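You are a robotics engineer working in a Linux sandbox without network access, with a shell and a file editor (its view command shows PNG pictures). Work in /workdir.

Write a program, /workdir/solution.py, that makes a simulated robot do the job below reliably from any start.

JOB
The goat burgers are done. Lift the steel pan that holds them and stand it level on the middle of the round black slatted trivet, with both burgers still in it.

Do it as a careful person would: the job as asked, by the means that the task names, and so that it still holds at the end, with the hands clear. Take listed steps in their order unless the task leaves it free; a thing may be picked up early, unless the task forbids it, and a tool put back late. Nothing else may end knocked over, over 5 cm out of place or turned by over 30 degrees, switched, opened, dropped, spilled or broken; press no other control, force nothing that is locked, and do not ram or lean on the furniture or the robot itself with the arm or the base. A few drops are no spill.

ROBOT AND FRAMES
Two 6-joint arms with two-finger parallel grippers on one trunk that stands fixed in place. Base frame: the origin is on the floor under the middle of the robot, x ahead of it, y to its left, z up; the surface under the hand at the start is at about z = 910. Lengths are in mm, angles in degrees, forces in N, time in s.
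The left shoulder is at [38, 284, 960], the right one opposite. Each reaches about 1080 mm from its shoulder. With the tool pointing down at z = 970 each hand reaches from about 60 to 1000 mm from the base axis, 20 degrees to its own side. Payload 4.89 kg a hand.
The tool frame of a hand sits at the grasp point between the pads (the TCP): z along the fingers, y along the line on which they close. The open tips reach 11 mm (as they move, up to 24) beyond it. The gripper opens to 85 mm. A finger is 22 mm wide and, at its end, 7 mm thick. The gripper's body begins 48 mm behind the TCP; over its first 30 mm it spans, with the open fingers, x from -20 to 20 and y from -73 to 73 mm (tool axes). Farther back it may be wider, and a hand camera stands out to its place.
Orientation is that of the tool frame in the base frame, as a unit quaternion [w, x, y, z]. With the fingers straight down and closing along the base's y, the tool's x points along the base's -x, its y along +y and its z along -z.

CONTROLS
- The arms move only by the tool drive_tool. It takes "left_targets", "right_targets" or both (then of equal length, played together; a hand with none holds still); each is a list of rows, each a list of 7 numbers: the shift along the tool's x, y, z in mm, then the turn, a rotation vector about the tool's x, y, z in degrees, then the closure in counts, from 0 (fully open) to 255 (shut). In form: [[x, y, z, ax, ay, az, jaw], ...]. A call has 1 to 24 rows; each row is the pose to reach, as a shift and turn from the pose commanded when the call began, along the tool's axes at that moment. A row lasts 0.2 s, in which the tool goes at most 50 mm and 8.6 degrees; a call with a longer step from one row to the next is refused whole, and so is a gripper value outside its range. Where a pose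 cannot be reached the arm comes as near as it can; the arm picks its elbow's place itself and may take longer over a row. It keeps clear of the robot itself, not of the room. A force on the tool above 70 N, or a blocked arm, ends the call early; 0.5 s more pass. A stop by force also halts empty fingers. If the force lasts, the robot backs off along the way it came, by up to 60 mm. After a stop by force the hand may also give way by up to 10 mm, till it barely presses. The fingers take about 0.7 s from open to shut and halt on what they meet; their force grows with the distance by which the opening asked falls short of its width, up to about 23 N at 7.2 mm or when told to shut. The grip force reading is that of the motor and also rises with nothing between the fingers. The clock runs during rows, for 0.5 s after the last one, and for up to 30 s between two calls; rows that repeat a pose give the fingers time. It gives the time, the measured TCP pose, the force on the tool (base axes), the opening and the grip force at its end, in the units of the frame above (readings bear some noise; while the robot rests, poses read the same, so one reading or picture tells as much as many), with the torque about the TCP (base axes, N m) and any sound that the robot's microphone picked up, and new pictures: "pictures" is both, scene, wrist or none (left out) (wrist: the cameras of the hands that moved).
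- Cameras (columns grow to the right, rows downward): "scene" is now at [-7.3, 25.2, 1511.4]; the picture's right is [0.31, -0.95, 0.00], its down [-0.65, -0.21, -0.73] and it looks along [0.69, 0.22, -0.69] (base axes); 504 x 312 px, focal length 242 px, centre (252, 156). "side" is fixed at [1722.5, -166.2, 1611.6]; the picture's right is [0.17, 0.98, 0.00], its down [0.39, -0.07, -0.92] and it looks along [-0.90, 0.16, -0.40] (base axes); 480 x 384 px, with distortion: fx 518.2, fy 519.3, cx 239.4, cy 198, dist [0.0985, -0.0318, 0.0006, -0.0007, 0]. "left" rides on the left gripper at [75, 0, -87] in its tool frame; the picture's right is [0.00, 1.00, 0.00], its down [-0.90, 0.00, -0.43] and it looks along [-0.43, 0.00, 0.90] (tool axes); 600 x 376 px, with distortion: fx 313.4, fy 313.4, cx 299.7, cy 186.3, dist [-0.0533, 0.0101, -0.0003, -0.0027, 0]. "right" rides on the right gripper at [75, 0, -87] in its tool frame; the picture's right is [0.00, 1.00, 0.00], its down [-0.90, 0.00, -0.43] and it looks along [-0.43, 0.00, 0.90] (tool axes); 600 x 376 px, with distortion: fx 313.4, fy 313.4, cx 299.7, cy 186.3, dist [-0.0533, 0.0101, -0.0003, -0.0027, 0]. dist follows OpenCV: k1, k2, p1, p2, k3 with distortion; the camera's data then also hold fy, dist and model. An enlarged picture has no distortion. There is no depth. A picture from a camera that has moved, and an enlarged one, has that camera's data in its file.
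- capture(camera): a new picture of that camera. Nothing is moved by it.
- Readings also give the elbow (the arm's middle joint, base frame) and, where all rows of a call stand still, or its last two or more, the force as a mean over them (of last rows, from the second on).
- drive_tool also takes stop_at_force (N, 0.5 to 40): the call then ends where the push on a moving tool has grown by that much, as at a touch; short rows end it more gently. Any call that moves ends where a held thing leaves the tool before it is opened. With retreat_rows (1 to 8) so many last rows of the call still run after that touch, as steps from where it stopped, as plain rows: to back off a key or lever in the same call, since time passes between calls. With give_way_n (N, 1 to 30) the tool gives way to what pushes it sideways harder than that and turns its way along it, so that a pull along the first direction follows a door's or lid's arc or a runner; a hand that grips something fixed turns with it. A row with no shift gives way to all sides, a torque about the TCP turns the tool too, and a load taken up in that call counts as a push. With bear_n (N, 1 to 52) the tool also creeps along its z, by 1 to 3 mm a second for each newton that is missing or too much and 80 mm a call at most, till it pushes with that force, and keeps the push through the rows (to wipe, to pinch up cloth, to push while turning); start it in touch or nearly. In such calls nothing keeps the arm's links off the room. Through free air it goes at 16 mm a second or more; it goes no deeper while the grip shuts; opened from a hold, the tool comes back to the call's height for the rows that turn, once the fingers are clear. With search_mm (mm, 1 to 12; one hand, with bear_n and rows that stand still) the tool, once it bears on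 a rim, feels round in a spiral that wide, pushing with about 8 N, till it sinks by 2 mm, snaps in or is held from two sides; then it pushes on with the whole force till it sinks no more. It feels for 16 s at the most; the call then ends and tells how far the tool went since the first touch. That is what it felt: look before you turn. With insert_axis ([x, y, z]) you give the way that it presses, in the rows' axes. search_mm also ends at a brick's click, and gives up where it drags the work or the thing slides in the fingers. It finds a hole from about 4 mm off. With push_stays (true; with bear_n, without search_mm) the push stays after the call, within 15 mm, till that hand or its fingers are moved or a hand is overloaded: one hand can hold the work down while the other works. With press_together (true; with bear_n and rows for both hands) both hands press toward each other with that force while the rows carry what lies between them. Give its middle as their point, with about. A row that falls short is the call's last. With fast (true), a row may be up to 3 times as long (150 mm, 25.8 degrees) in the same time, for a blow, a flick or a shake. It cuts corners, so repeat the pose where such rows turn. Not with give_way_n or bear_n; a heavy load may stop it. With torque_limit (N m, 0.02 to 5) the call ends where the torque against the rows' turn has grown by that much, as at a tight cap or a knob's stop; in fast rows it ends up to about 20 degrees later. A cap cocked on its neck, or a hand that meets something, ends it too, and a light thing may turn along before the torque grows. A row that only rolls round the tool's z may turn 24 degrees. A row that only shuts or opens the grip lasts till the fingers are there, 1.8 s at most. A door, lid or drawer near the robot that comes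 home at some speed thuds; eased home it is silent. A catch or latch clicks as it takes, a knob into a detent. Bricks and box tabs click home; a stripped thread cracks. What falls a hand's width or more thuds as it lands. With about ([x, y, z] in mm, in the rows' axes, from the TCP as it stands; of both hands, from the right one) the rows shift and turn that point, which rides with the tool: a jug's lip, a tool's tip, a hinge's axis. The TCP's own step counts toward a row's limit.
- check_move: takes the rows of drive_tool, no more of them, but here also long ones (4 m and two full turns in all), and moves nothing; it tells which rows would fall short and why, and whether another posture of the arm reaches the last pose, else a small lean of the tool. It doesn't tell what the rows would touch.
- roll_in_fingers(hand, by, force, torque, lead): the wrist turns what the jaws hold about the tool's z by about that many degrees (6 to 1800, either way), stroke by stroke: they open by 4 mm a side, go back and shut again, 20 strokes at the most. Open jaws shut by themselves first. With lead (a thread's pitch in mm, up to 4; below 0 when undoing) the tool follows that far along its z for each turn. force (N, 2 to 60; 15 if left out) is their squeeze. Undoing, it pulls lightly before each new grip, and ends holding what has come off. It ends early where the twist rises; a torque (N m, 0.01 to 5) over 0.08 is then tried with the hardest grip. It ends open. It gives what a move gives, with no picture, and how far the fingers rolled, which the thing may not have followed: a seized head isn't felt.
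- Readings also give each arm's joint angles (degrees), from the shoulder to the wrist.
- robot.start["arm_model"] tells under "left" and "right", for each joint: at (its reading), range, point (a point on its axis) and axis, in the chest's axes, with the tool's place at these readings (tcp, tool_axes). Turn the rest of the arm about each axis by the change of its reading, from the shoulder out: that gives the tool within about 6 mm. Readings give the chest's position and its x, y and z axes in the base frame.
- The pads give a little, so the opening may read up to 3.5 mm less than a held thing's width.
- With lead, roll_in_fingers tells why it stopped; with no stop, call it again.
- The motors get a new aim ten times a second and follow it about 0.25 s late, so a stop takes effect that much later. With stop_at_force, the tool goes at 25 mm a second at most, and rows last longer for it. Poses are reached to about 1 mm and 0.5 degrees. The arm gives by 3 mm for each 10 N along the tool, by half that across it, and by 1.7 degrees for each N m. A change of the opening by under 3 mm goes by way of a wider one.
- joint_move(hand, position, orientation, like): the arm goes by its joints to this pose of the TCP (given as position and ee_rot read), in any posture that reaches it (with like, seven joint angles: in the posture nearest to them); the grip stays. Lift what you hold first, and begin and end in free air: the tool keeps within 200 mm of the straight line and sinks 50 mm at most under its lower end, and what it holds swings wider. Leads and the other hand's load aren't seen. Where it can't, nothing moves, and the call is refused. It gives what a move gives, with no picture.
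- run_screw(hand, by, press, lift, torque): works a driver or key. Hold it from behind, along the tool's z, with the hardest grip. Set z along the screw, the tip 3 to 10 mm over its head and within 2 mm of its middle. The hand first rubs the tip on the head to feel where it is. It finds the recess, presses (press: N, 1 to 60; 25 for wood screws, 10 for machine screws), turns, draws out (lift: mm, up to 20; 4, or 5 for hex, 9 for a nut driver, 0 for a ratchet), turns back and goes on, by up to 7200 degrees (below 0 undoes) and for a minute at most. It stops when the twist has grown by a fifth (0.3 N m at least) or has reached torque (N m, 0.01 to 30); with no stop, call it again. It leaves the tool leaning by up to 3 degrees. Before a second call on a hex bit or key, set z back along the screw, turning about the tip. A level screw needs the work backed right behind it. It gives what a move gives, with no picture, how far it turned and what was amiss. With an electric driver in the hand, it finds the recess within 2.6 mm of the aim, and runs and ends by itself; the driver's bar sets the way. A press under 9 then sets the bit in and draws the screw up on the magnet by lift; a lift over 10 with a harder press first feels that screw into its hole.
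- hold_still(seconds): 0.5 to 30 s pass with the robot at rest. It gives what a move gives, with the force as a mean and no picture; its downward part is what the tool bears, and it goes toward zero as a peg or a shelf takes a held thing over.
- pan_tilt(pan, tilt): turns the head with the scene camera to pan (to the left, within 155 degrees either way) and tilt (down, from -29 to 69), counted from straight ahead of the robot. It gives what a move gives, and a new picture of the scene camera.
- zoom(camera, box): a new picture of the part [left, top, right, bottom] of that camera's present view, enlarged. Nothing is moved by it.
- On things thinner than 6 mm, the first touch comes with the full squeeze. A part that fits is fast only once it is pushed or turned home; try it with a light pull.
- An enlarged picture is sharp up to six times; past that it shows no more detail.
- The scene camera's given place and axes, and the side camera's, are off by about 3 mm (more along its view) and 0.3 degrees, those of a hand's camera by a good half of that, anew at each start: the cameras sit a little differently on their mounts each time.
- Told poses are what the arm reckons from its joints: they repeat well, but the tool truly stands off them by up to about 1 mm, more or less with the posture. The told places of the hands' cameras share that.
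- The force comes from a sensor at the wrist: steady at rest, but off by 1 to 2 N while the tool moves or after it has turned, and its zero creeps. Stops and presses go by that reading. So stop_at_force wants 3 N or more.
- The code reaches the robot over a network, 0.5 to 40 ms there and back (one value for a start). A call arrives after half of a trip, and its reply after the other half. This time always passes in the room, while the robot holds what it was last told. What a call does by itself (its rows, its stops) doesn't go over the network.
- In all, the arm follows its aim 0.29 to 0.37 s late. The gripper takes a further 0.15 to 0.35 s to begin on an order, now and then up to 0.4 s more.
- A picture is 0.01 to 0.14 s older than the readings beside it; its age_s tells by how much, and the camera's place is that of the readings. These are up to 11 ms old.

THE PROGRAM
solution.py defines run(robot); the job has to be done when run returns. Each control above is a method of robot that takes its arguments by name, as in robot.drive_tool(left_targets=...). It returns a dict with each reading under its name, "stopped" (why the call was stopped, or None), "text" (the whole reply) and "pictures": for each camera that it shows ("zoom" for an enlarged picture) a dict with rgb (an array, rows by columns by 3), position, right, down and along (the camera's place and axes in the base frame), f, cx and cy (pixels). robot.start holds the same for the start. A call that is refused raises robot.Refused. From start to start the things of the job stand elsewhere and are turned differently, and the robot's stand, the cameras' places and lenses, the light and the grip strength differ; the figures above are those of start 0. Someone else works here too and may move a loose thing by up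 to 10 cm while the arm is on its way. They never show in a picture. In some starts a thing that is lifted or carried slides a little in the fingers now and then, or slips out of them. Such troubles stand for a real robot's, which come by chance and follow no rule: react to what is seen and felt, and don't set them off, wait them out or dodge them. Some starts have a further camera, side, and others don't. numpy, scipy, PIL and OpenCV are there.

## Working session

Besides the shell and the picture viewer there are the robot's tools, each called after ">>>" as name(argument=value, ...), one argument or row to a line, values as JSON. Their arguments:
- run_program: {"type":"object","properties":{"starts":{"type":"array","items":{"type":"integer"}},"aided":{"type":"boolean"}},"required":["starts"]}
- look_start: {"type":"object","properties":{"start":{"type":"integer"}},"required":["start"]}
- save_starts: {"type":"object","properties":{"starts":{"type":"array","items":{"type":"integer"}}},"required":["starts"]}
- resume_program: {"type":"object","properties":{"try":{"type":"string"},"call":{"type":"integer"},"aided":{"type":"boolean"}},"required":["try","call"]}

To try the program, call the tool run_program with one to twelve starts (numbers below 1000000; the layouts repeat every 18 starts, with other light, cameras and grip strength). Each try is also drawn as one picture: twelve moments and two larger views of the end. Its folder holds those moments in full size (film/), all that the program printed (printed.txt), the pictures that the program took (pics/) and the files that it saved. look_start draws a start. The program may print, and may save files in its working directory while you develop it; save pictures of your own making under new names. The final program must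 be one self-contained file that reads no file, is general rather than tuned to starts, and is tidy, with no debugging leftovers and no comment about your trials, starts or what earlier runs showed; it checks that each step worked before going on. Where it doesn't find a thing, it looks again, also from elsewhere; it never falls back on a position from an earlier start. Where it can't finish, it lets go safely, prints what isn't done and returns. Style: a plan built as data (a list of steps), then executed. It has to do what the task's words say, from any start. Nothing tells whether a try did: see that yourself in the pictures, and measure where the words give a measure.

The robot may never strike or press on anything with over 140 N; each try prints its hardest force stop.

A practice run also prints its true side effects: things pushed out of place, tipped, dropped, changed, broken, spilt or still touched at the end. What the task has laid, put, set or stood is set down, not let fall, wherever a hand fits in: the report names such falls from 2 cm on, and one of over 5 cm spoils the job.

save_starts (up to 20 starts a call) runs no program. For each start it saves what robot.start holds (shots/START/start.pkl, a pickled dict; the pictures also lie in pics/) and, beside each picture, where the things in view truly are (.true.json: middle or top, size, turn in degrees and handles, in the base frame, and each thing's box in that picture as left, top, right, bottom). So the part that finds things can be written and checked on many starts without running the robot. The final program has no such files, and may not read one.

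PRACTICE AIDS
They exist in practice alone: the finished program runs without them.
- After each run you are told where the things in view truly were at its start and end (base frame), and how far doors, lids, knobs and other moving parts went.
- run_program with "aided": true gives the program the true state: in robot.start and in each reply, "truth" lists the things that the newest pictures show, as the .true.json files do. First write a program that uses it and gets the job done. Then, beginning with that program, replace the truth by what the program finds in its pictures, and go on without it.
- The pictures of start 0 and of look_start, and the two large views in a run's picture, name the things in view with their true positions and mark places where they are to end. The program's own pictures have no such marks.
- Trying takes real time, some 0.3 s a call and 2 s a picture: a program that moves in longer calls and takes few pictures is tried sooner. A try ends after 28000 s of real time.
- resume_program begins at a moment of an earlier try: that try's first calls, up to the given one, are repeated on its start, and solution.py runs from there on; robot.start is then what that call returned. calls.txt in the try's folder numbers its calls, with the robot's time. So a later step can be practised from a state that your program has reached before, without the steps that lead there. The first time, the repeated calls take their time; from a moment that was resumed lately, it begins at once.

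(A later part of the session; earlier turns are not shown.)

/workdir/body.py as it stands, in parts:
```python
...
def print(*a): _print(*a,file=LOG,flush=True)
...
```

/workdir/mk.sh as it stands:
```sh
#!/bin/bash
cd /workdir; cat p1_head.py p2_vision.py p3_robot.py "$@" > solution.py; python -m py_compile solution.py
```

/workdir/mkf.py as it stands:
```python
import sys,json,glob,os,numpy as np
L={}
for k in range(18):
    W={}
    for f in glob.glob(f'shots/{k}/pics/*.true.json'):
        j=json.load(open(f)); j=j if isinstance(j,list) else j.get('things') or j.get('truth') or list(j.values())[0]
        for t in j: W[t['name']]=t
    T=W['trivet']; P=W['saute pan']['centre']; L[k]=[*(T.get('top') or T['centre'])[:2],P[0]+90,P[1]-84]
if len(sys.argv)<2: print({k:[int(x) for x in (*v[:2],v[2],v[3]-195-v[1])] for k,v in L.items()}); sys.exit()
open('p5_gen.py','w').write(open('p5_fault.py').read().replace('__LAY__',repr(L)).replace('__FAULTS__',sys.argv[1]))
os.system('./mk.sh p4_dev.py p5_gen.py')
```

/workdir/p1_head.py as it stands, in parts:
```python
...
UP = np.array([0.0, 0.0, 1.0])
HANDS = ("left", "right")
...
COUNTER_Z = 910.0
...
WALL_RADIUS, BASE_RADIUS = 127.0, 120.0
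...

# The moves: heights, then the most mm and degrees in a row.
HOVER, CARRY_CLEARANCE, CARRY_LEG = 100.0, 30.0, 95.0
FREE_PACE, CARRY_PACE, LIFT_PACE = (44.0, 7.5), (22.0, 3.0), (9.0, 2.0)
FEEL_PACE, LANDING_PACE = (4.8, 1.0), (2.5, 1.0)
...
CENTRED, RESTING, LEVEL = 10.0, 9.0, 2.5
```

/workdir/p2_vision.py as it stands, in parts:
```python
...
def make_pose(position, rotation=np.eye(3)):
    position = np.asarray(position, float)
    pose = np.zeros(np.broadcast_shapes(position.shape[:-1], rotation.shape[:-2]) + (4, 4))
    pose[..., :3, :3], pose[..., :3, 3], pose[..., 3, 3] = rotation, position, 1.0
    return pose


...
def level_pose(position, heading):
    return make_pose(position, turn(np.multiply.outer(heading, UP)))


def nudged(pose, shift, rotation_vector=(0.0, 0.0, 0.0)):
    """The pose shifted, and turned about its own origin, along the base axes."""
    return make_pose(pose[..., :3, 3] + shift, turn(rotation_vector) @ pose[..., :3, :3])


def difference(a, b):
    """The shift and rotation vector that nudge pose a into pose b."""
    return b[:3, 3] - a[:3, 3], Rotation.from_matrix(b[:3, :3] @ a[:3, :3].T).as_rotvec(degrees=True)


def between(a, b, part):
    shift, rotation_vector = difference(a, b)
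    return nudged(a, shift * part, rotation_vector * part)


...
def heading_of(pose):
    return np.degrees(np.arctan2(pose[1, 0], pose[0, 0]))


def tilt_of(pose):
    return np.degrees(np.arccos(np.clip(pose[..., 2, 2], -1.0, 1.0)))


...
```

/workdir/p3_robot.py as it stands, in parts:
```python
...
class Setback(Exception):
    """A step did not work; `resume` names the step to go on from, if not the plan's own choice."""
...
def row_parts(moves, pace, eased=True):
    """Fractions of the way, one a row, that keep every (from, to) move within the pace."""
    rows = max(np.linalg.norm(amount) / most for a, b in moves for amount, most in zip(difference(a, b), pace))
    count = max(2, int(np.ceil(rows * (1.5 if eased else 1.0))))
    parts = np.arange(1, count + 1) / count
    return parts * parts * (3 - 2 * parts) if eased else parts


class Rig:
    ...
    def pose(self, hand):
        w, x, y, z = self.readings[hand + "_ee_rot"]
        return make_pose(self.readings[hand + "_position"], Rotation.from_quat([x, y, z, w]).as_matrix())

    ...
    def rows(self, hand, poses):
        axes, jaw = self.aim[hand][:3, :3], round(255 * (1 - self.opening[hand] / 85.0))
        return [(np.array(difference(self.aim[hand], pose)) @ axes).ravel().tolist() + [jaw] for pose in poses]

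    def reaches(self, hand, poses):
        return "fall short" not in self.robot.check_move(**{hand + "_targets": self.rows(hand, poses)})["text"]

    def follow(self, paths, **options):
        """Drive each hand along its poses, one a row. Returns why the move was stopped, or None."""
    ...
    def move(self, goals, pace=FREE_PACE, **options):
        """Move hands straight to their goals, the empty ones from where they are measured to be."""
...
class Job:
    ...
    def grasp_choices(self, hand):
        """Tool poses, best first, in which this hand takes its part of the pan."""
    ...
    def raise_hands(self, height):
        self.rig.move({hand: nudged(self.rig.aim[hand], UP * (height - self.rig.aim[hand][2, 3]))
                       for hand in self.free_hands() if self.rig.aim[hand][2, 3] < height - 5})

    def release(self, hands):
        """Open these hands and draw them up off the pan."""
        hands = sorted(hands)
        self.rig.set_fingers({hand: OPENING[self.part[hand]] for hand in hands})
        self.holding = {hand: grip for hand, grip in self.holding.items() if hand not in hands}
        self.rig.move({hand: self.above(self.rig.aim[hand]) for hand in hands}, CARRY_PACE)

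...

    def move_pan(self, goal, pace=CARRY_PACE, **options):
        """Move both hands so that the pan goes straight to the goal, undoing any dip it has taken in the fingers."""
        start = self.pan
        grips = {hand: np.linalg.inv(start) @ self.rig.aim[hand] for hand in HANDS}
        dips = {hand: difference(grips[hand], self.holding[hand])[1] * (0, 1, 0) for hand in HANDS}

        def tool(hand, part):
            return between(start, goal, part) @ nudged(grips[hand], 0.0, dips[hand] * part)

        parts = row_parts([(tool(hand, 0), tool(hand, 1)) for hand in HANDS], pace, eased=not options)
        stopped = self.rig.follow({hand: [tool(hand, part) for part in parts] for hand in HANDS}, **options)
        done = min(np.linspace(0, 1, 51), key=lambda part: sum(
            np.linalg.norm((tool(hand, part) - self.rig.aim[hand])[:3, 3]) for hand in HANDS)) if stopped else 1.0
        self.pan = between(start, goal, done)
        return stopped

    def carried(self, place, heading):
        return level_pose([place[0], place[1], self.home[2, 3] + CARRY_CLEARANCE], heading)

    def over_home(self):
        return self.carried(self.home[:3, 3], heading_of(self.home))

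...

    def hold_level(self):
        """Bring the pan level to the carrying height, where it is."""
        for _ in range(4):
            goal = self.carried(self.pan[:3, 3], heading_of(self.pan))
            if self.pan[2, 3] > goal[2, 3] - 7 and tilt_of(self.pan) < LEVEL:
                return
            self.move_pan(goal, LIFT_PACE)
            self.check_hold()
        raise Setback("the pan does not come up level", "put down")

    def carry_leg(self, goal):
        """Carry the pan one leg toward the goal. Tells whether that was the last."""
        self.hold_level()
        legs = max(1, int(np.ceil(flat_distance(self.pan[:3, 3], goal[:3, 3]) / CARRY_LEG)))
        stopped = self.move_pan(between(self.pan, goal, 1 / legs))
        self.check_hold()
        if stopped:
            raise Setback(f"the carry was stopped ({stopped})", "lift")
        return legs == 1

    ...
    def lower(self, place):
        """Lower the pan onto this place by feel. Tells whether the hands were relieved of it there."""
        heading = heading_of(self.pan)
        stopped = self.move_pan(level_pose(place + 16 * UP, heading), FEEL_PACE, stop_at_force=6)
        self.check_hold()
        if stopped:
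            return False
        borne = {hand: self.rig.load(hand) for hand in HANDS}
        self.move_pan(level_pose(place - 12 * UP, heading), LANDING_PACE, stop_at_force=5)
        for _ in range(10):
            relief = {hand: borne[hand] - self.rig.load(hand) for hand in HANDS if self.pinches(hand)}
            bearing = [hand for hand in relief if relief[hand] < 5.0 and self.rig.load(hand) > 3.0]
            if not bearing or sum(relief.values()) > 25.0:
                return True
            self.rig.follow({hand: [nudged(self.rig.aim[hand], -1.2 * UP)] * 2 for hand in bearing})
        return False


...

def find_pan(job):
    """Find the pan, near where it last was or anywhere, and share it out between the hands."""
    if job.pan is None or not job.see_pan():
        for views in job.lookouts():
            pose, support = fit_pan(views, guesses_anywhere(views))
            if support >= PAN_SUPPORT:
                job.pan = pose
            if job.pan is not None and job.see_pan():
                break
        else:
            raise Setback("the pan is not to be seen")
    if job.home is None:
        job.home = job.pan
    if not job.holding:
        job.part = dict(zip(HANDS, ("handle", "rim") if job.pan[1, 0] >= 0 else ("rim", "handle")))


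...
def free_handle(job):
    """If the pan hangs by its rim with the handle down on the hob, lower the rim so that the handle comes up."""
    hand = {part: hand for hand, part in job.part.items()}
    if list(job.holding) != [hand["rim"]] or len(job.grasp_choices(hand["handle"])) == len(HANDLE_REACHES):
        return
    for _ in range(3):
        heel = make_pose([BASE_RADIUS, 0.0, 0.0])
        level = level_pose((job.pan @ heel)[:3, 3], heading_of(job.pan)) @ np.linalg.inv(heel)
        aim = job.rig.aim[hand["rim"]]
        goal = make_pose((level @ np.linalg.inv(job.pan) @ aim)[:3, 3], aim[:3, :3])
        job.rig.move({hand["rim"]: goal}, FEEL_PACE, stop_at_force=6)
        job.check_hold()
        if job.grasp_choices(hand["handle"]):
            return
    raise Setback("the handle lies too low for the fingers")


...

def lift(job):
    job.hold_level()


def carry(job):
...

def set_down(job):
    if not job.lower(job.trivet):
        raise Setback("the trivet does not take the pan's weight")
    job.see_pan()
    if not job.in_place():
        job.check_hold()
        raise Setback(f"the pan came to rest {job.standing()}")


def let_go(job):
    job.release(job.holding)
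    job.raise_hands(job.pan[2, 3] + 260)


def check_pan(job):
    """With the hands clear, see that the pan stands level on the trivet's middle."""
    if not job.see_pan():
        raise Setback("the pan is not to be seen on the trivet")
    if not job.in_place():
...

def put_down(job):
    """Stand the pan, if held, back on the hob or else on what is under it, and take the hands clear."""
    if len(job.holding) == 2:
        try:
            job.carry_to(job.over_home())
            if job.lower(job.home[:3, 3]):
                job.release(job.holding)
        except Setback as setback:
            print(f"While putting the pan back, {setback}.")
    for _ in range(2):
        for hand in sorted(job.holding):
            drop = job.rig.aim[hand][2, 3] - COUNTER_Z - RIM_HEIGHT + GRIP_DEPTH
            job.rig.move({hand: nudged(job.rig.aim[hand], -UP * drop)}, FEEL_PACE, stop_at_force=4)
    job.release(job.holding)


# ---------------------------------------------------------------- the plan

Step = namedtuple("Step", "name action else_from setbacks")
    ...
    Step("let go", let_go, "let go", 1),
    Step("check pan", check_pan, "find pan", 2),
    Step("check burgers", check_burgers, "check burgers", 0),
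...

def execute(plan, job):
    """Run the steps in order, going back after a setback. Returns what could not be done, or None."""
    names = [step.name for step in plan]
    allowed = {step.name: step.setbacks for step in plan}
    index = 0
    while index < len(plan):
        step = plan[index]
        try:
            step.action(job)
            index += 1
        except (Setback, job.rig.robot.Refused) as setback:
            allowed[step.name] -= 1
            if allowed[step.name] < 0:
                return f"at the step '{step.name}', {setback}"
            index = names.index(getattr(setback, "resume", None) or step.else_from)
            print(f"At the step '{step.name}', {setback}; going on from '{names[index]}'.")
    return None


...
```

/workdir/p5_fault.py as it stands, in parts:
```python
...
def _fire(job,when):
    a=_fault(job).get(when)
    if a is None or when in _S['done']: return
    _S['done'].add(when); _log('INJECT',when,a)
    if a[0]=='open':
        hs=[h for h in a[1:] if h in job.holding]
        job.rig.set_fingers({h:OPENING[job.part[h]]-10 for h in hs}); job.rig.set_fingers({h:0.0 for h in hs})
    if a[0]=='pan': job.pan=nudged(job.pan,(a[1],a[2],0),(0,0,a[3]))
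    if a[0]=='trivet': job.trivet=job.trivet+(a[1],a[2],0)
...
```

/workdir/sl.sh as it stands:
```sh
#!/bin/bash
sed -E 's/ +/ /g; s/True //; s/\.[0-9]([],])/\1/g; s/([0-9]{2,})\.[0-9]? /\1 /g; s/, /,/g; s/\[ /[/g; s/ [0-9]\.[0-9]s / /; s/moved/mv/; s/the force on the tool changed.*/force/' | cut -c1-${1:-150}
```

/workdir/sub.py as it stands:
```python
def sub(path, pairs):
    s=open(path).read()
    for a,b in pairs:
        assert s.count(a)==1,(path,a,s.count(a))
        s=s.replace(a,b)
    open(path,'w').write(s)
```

```bash
cd /workdir && for s in 0 1 15; do echo == $s; sed -n '/INJECT/,/STEP carry/p' runs/011_start$s/log.txt | grep -E "pan#|INJ|!" | ./sl.sh 110; done; echo == 10;  sed -n '/INJECT/,/STEP let/p' runs/011_start10/log.txt | ./sl.sh 110 | head -24
```

```text
== 0
INJECT leg3 ('open','left','right')
 pan#12 [566 -96 921] h131 t6.7 mv 114 sup 0.95 slide [] ERR [-1.1 -1.1 -1] 131 6
 pan#13 [567 -97 921] h131 t6.6 mv 1.5 sup 0.92 slide [] ERR [-0.4 -2. -1] 131 6
 pan#14 [568 -94 918] h131 t6.1 mv 4.9 sup 0.82 slide [] ERR [0.1 -0.4 -3] 131 6
 pan#15 [569 -96 1000] h131 t0.2 mv 3.0 sup 0.77 slide [-1,0] ERR [0.8 -0.9 -1] 131 0
== 1
INJECT leg4 ('open','left')
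 pan#14 [622 -153 963] h115 t17 mv 106 sup 0.90 slide [2] ERR [-0.3 -1.3 1. ] 115 17
 ! stopped in row 17 (right hand): force
 pan#15 [628 -165 925] h114 t7.3 mv 65 sup 0.89 slide [2] ERR [0.1 -2.2 1] 114 7
INJECT hover2 ('open','right')
 pan#16 [629 -166 925] h114 t7.1 mv 3.9 sup 0.89 slide [5] ERR [1.1 -2.8 0] 114 6
 pan#17 [630 -165 924] h114 t6.9 mv 1.3 sup 0.87 slide [5] ERR [1.7 -2.6 1. ] 114 6
 pan#18 [632 -165 1002] h114 t0.8 mv 1.7 sup 0.74 slide [4,4] ERR [2.7 -3.6 2] 114 1
== 15
INJECT arrived ('open','left')
 pan#19 [629 -311 964] h103 t18 mv 106 sup 0.92 slide [3] ERR [-1.2 -1.3 0] 103 17
 ! stopped in row 17 (right hand): force
 pan#20 [612 -320 952] h99 t4.7 mv 52 sup 0.82 slide [-25] ERR [-12 4. 14] 103 0
 pan#21 [632 -320 931] h103 t0.9 mv 40 sup 0.86 slide [4] ERR [-0.6 -1.8 2. ] 103 0
 pan#22 [632 -319 931] h103 t0.8 mv 0.3 sup 0.90 slide [4] ERR [-0.4 -1.6 2] 103 0
 pan#23 [632 -318 929] h103 t0.8 mv 2.6 sup 0.81 slide [5] ERR [-0.9 -0. 0] 103 0
 pan#24 [633 -317 1001] h103 t0.8 mv 2.4 sup 0.78 slide [2,6] ERR [-1.4 0.3 0] 103 1
== 10
INJECT low ('open','left')
 t 39 l [385,-24,1023] F[-0,-0,-0] g56.2/0 | r [471,-346,1008] F[-0,-2,-6] g5.9/30
 t 41 l [385,-24,1023] F[0,-0,-0] g25.0/31 | r [471,-345,1008] F[0,-3,-5] g5.9/30
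 pan#20 [439 -228 935 ] h104 t4.4 mv 24 sup 0.83 slide [26,-0] ERR [-0.4 -1.9 -0] 105 4
 t 44 l [385,-24,1025] F[1,0,1] g25.0/31 | r [471,-345,1004] F[0,-1,-6] g5.5/30
 ! stopped in row 4 (left hand): force
 t 45 l [385,-24,1024] F[1,1,1] g25.0/31 | r [470,-345,1003] F[-0,-4,-5] g5.5/30
 t 46 l [385,-24,1024] F[1,1,1] g25.0/30 | r [471,-345,1002] F[0,-4,-3] g5.5/31
 t 47 l [385,-23,1025] F[2,1,2] g25.0/31 | r [470,-345,1001] F[1,-3,-3] g5.5/30
 t 48 l [385,-24,1025] F[3,1,4] g25.0/31 | r [470,-345,1001] F[1,-4,-1] g5.5/30
 pan#21 [438 -226 931] h104 t2.8 mv 4.5 sup 0.82 slide [25,-1] ERR [-0.7 -1.6 0] 105 2
 pan#22 [438 -226 931] h104 t2.7 mv 0.5 sup 0.82 slide [25,-0] ERR [-0.9 -1.6 0] 105 2
SETBACK Setback("the pan came to rest 2 mm from the trivet's middle,+4 mm from its top and tilted by 2.7 degre
STEP lift
 t 52 l [387,-27,1102] F[1,2,-8] g25.0/31 | r [472,-348,1063] F[-0,-3,-8] g5.5/30
 pan#23 [438 -227 998] h105 t1.3 mv 3.3 sup 0.84 slide [25,-0] ERR [0.1 -2.9 -0] 105 1
STEP carry
 t 53 l [385,-24,1105] F[0,3,-8] g25.0/31 | r [470,-344,1064] F[-0,-3,-7] g5.5/29
 pan#24 [438 -223 1000] h104 t0.2 mv 1.1 sup 0.83 slide [25,-0] ERR [-0.1 -2.9 0. ] 105 1
 trivet#25 [436 -224 928 ] 0.40 slat 0.00
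 trivet#26 [436 -224 928 ] 0.98 slat 0.00 least_arc
STEP set down
 t 57 l [384,-25,1048] F[0,2,-7] g25.0/31 | r [468,-345,1008] F[-0,-2,-8] g5.5/30
 pan#27 [437 -224 944] h104 t1.0 mv 2.3 sup 0.83 slide [26,-1] ERR [-0.3 -2.7 -0] 105 1
```

View /workdir/runs/011_start0/film.png

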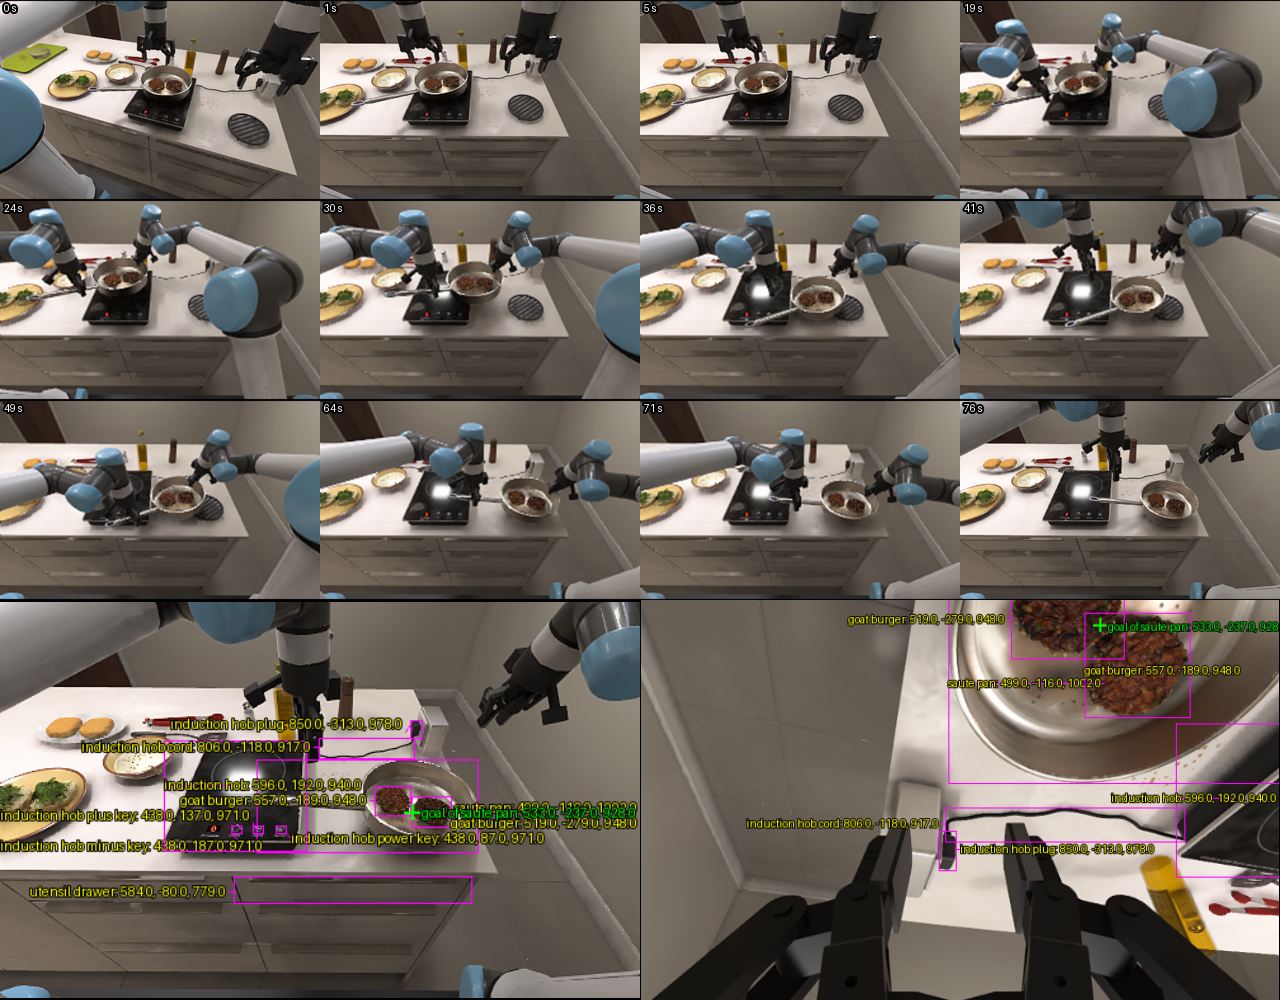

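```bash
cd /workdir && python - <<'EOF'
from sub import sub
sub('p1_head.py',[
("HOVER, CARRY_CLEARANCE, CARRY_LEG = 100.0, 30.0, 95.0","HOVER, CARRY_CLEARANCE, LANDING, CARRY_LEG = 100.0, 30.0, 16.0, 95.0"),
("# The moves: heights, then","# The moves: distances, then"),
])
s=open('p3_robot.py').read()
a=s.index("    def move_pan("); b=s.index("    def carried(")
s=s[:a]+'''    def move_pan(self, goal, pace=CARRY_PACE, **options):
        """Move the held pan straight to the goal, undoing any dip that it has taken in the fingers."""
        start, hands = self.pan, sorted(self.holding)
        grips = {hand: np.linalg.inv(start) @ self.rig.aim[hand] for hand in hands}
        dips = {hand: difference(grips[hand], self.holding[hand])[1] * (0, 1, 0) for hand in hands}

        def tool(hand, part):
            return between(start, goal, part) @ nudged(grips[hand], 0.0, dips[hand] * part)

        def miss(part):
            return sum(np.linalg.norm((tool(hand, part) - self.rig.aim[hand])[:3, 3]) for hand in hands)

        parts = row_parts([(tool(hand, 0), tool(hand, 1)) for hand in hands], pace, eased=not options)
        stopped = self.rig.follow({hand: [tool(hand, part) for part in parts] for hand in hands}, **options)
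        self.pan = between(start, goal, min(np.linspace(0, 1, 51), key=miss)) if stopped else goal
        return stopped

'''+s[b:]
open('p3_robot.py','w').write(s)
sub('p3_robot.py',[
("""    def hold_level(self):
        \"\"\"Bring the pan level to the carrying height, where it is.\"\"\"
        for _ in range(4):
            goal = self.carried(self.pan[:3, 3], heading_of(self.pan))
            if self.pan[2, 3] > goal[2, 3] - 7 and tilt_of(self.pan) < LEVEL:
                return
            self.move_pan(goal, LIFT_PACE)
""","""    def hold_level(self, height):
        \"\"\"Bring the pan level and up to this height, where it is.\"\"\"
        for _ in range(4):
            if self.pan[2, 3] > height - 7 and tilt_of(self.pan) < LEVEL:
                return
            self.move_pan(level_pose([*self.pan[:2, 3], height], heading_of(self.pan)), LIFT_PACE)
"""),
("        self.hold_level()\n        legs","        self.hold_level(goal[2, 3])\n        legs"),
("level_pose(place + 16 * UP, heading)","level_pose(place + LANDING * UP, heading)"),
("""            return False
        borne =""","""            return False
        self.hold_level(place[2] + LANDING)
        borne ="""),
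("""def lift(job):
    job.hold_level()
""","""def lift(job):
    \"\"\"Lift the pan until it is seen to hang level, clear of the hob.\"\"\"
    job.hold_level(job.over_home()[2, 3])
"""),
("""    for _ in range(3):
        heel = make_pose([BASE_RADIUS, 0.0, 0.0])
""","""    heel = make_pose([BASE_RADIUS, 0.0, 0.0])
    for _ in range(3):
"""),
("""        aim = job.rig.aim[hand["rim"]]
        goal = make_pose((level @ np.linalg.inv(job.pan) @ aim)[:3, 3], aim[:3, :3])
        job.rig.move({hand["rim"]: goal}, FEEL_PACE, stop_at_force=6)
""","""        job.move_pan(level, FEEL_PACE, stop_at_force=6)
"""),
("""        self.holding = {hand: grip for""","""        if any(map(self.pinches, hands)):
            raise Setback("the fingers do not open")
        self.holding = {hand: grip for"""),
("""def set_down(job):
""","""def set_down(job):
    \"\"\"Lower the pan until the trivet bears it, and see that it is in place before letting go.\"\"\"
"""),
("""    job.release(job.holding)
    job.raise_hands(job.pan[2, 3] + 260)
""","""    job.release(job.holding)


def clear_hands(job):
    job.raise_hands(COUNTER_Z + 280)
    if min(job.rig.pose(hand)[2, 3] for hand in HANDS) < COUNTER_Z + 220:
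        raise Setback("the hands are not clear")
"""),
("""    Step("check pan",""","""    Step("clear hands", clear_hands, "clear hands", 1),
    Step("check pan","""),
("""

def execute(""","""
RETREAT = [
    Step("put down", put_down, "put down", 1),
    Step("clear hands", clear_hands, "clear hands", 1),
]


def execute("""),
("""        put_down(job)
        job.raise_hands(COUNTER_Z + 280)
""","""        execute(RETREAT, job)
"""),
])
s=open('p3_robot.py').read().replace('"put down"','"empty hands"').replace('put_down','empty_hands')
a=s.index("def empty_hands("); b=s.index("# ---------------------------------------------------------------- the plan")
f=s[a:b]; s=s[:a]+s[b:]; s=s.replace("def find_pan(job):",f+"def find_pan(job):")
open('p3_robot.py','w').write(s)
sub('p5_fault.py',[("""    if a[0]=='pan':""","""    if a[0]=='probe':
        keep=job.pan; bad=[]
        for x in (340,450,600,760):
            for y in (-20,-200,-390):
                job.pan=level_pose([x,y,940.],105.)
                for h in HANDS:
                    for i,p in enumerate(job.grasp_choices(h)):
                        if i in((0,) if h=='left' else (0,3)) and not job.rig.reaches(h,[nudged(p,UP*70),p]): bad.append((x,y,h[0],i))
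        print('UNREACHABLE',bad); job.pan=keep
    if a[0]=='pan':""")])
EOF
python mkf.py "{15:{'arrived':('open','left'),'lift1':('probe',)},10:{'low':('open','left')}}"
```

```text
(no output)
```

>>> run_program(
  starts=[15,10],
  aided=true,
)

```text
start 15: the program ran to its end; ended at 85 s after 141 calls; force stops 0; side effects: none; picture: runs/012_start15/film.png
truly, at the start (base frame, mm): saute pan middle [543.0, 280.0, 1045.0], turned 137.0 degrees; trivet top [620.0, -288.0, 928.0], turned -149.0 degrees; induction hob plus key middle [438.0, 137.0, 971.0], slid to -0.0 (shut 0.0, open 2.0); induction hob power key middle [438.0, 87.0, 971.0], slid to -0.0 (shut 0.0, open 2.0); induction hob minus key middle [438.0, 187.0, 971.0], slid to -0.0 (shut 0.0, open 2.0); goat burger middle [651.0, 154.0, 991.0]; induction hob middle [596.0, 192.0, 940.0], turned 90.0 degrees; goat burger middle [629.0, 245.0, 991.0]
truly, at the end (base frame, mm): saute pan middle [589.0, -170.0, 1002.0], turned 105.0 degrees; trivet top [620.0, -288.0, 928.0], turned -149.0 degrees; goat burger middle [611.0, -332.0, 948.0]; goat burger middle [634.0, -227.0, 948.0]; trivet middle [620.0, -288.0, 919.0], turned -149.0 degrees; induction hob power key middle [438.0, 87.0, 971.0], slid to -0.0 (shut 0.0, open 2.0); induction hob plug middle [850.0, -313.0, 978.0], turned -180.0 degrees; induction hob plus key middle [438.0, 137.0, 971.0], slid to -0.0 (shut 0.0, open 2.0); induction hob cord middle [806.0, -118.0, 917.0]; induction hob middle [596.0, 192.0, 940.0], turned 90.0 degrees; lid middle [885.0, 112.0, 1157.0], turned 85.0 degrees; utensil drawer middle [584.0, -80.0, 779.0], slid to 0.0 (shut 0.0, open 420.0); oil bottle middle [885.0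, 112.0, 1036.0], turned 85.0 degrees
truly, parts that move: induction hob plus key slides from 0 (shut) to 2 (open) mm: -0 at the start, -0 to -0 on the way, -0 at the end; induction hob power key slides from 0 (shut) to 2 (open) mm: -0 at the start, -0 to -0 on the way, -0 at the end; induction hob minus key slides from 0 (shut) to 2 (open) mm: -0 at the start, -0 to -0 on the way, -0 at the end; cutlery drawer slides from 0 (shut) to 420 (open) mm: 0 at the start, 0 to 0 on the way, 0 at the end; utensil drawer slides from 0 (shut) to 420 (open) mm: 0 at the start, 0 to 0 on the way, 0 at the end
FAULT {'arrived': ('open', 'left'), 'lift1': ('probe',)}
UNREACHABLE [(340, -390, 'l', 0), (450, -390, 'l', 0), (600, -200, 'l', 0), (600, -390, 'l', 0), (760, -200, 'l', 0), (760, -390, 'l', 0)]
At the step 'carry', the pan is out of the left hand; going on from 'find pan'.
Done: the pan stands 1 mm from the trivet's middle, +3 mm from its top and tilted by 0.3 degrees, with both burgers in it.

start 10: the program ran to its end; ended at 55 s after 79 calls; force stops 0; side effects: none; picture: runs/012_start10/film.png
truly, at the start (base frame, mm): saute pan middle [493.0, 230.0, 1045.0], turned 137.0 degrees; trivet top [438.0, -221.0, 928.0], turned -149.0 degrees; induction hob minus key middle [388.0, 137.0, 971.0], slid to -0.0 (shut 0.0, open 2.0); trivet middle [438.0, -221.0, 919.0], turned -149.0 degrees; induction hob plus key middle [388.0, 87.0, 971.0], slid to -0.0 (shut 0.0, open 2.0); induction hob power key middle [388.0, 37.0, 971.0], slid to -0.0 (shut 0.0, open 2.0); goat burger middle [579.0, 195.0, 991.0]; goat burger middle [601.0, 104.0, 991.0]; induction hob plug middle [800.0, -363.0, 978.0], turned -180.0 degrees; induction hob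 middle [546.0, 142.0, 940.0], turned 90.0 degrees; induction hob cord middle [756.0, -168.0, 917.0]
truly, at the end (base frame, mm): saute pan middle [407.0, -106.0, 1002.0], turned 105.0 degrees; trivet top [438.0, -221.0, 928.0], turned -149.0 degrees; induction hob power key middle [388.0, 37.0, 971.0], slid to -0.0 (shut 0.0, open 2.0); induction hob plus key middle [388.0, 87.0, 971.0], slid to -0.0 (shut 0.0, open 2.0); goat burger middle [431.0, -270.0, 948.0]; induction hob minus key middle [388.0, 137.0, 971.0], slid to -0.0 (shut 0.0, open 2.0); goat burger middle [462.0, -181.0, 948.0]; trivet middle [438.0, -221.0, 919.0], turned -149.0 degrees; induction hob middle [546.0, 142.0, 940.0], turned 90.0 degrees; induction hob plug middle [800.0, -363.0, 978.0], turned -180.0 degrees; induction hob cord middle [756.0, -168.0, 917.0]; utensil drawer middle [534.0, -130.0, 779.0], slid to 0.0 (shut 0.0, open 420.0)
truly, parts that move: induction hob minus key slides from 0 (shut) to 2 (open) mm: -0 at the start, -0 to -0 on the way, -0 at the end; induction hob plus key slides from 0 (shut) to 2 (open) mm: -0 at the start, -0 to -0 on the way, -0 at the end; induction hob power key slides from 0 (shut) to 2 (open) mm: -0 at the start, -0 to -0 on the way, -0 at the end; cutlery drawer slides from 0 (shut) to 420 (open) mm: 0 at the start, 0 to 0 on the way, 0 at the end; utensil drawer slides from 0 (shut) to 420 (open) mm: 0 at the start, 0 to 0 on the way, 0 at the end
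FAULT {'low': ('open', 'left')}
Done: the pan stands 3 mm from the trivet's middle, -0 mm from its top and tilted by 0.6 degrees, with both burgers in it.
```

```bash
cd /workdir && python - <<'EOF'
s=open('p5_fault.py').read()
a=s.index("        keep=job.pan"); b=s.index("    if a[0]=='pan':")
s=s[:a]+'''        for x in (340,450,600,760):
            for y in (-20,-200,-390):
                G=[level_pose([x,y,z],105.) for z in (1000.,928.)]
                t=job.rig.robot.check_move(**{h+'_targets':job.rig.rows(h,[g@np.linalg.inv(job.pan)@job.rig.aim[h] for g in [between(job.pan,G[0],.5)]+G]) for h in HANDS})['text']
                if 'short' in t: print(x,y,t[:260])
'''+s[b:]
open('p5_fault.py','w').write(s)
EOF
python mkf.py "{8:{'lift1':('probe',)},7:{'lift1':('probe',)}}"
```

```text
(no output)
```

>>> run_program(
  starts=[8,7],
  aided=true,
)

```text
start 8: the program ran to its end; ended at 48 s after 82 calls; force stops 0; side effects: none; picture: runs/013_start8/film.png
truly, at the start (base frame, mm): saute pan middle [593.0, 330.0, 1045.0], turned 137.0 degrees; trivet top [647.0, -80.0, 928.0], turned 70.0 degrees; induction hob minus key middle [488.0, 237.0, 971.0], slid to -0.0 (shut 0.0, open 2.0); induction hob power key middle [488.0, 137.0, 971.0], slid to -0.0 (shut 0.0, open 2.0); trivet middle [647.0, -80.0, 919.0], turned 70.0 degrees; induction hob plus key middle [488.0, 187.0, 971.0], slid to -0.0 (shut 0.0, open 2.0); goat burger middle [679.0, 295.0, 991.0]; induction hob middle [646.0, 242.0, 940.0], turned 90.0 degrees; goat burger middle [701.0, 204.0, 991.0]
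truly, at the end (base frame, mm): saute pan middle [614.0, 39.0, 1002.0], turned 105.0 degrees; trivet top [647.0, -80.0, 928.0], turned 70.0 degrees; induction hob power key middle [488.0, 137.0, 971.0], slid to -0.0 (shut 0.0, open 2.0); induction hob plus key middle [488.0, 187.0, 971.0], slid to -0.0 (shut 0.0, open 2.0); goat burger middle [637.0, -126.0, 948.0]; induction hob minus key middle [488.0, 237.0, 971.0], slid to -0.0 (shut 0.0, open 2.0); induction hob middle [646.0, 242.0, 940.0], turned 90.0 degrees; goat burger middle [668.0, -37.0, 948.0]; trivet middle [647.0, -80.0, 919.0], turned 70.0 degrees; induction hob plug middle [900.0, -263.0, 978.0], turned -180.0 degrees; lid middle [935.0, 162.0, 1157.0], turned 85.0 degrees; induction hob cord middle [856.0, -68.0, 917.0]; oil bottle middle [935.0, 162.0, 1036.0], turned 85.0 degrees; utensil drawer middle [634.0, -30.0, 779.0], slid to 0.0 (shut 0.0, open 420.0); pepper mill middle [1040.0, -40.0, 1000.0], turned 90.0 degrees
truly, parts that move: induction hob minus key slides from 0 (shut) to 2 (open) mm: -0 at the start, -0 to -0 on the way, -0 at the end; induction hob power key slides from 0 (shut) to 2 (open) mm: -0 at the start, -0 to -0 on the way, -0 at the end; induction hob plus key slides from 0 (shut) to 2 (open) mm: -0 at the start, -0 to -0 on the way, -0 at the end; utensil drawer slides from 0 (shut) to 420 (open) mm: 0 at the start, 0 to 0 on the way, 0 at the end; cutlery drawer slides from 0 (shut) to 420 (open) mm: 0 at the start, 0 to 0 on the way, 0 at the end
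FAULT {'lift1': ('probe',)}
340 -390 left hand would fall short: row 3 (row 3: the arm would meet the other arm; short by 23.0 mm and 0.0 degrees; no clear posture reaches the last pose from here)
right hand would fall short: row 3 (row 3: the arm would meet the other arm; short by 12.0 mm and 0.
760 -390 left hand would fall short: row 2, 3 (row 2: joint 3 at its end (1 is at the shoulder); short by 51.0 mm and 2.0 degrees; no clear posture reaches the last pose from here)
Done: the pan stands 2 mm from the trivet's middle, +0 mm from its top and tilted by 0.5 degrees, with both burgers in it.

start 7: the program ran to its end; ended at 49 s after 81 calls; force stops 0; side effects: none; picture: runs/013_start7/film.png
truly, at the start (base frame, mm): saute pan middle [543.0, 230.0, 1045.0], turned 137.0 degrees; trivet top [459.0, -190.0, 928.0], turned -39.0 degrees; induction hob minus key middle [438.0, 137.0, 971.0], slid to -0.0 (shut 0.0, open 2.0); induction hob plus key middle [438.0, 87.0, 971.0], slid to -0.0 (shut 0.0, open 2.0); induction hob power key middle [438.0, 37.0, 971.0], slid to -0.0 (shut 0.0, open 2.0); trivet middle [459.0, -190.0, 919.0], turned -39.0 degrees; goat burger middle [629.0, 195.0, 991.0]; induction hob middle [596.0, 142.0, 940.0], turned 90.0 degrees; goat burger middle [651.0, 104.0, 991.0]
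truly, at the end (base frame, mm): saute pan middle [430.0, -72.0, 1002.0], turned 104.0 degrees; trivet top [459.0, -190.0, 928.0], turned -39.0 degrees; induction hob power key middle [438.0, 37.0, 971.0], slid to -0.0 (shut 0.0, open 2.0); induction hob plus key middle [438.0, 87.0, 971.0], slid to -0.0 (shut 0.0, open 2.0); induction hob minus key middle [438.0, 137.0, 971.0], slid to -0.0 (shut 0.0, open 2.0); goat burger middle [451.0, -237.0, 948.0]; goat burger middle [483.0, -148.0, 948.0]; trivet middle [459.0, -190.0, 919.0], turned -39.0 degrees; induction hob middle [596.0, 142.0, 940.0], turned 90.0 degrees; induction hob plug middle [850.0, -363.0, 978.0], turned -180.0 degrees; induction hob cord middle [806.0, -168.0, 917.0]
truly, parts that move: induction hob minus key slides from 0 (shut) to 2 (open) mm: -0 at the start, -0 to -0 on the way, -0 at the end; induction hob plus key slides from 0 (shut) to 2 (open) mm: -0 at the start, -0 to -0 on the way, -0 at the end; induction hob power key slides from 0 (shut) to 2 (open) mm: -0 at the start, -0 to -0 on the way, -0 at the end; cutlery drawer slides from 0 (shut) to 420 (open) mm: 0 at the start, 0 to 0 on the way, 0 at the end; utensil drawer slides from 0 (shut) to 420 (open) mm: 0 at the start, 0 to 0 on the way, 0 at the end
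FAULT {'lift1': ('probe',)}
760 -390 left hand would fall short: row 2, 3 (row 2: joint 3 at its end (1 is at the shoulder); short by 50.0 mm and 3.0 degrees; no clear posture reaches the last pose from here)
Done: the pan stands 0 mm from the trivet's middle, +4 mm from its top and tilted by 0.4 degrees, with both burgers in it.
```

```bash
cd /workdir && ./mk.sh p4_dev.py
```

```text
(no output)
```

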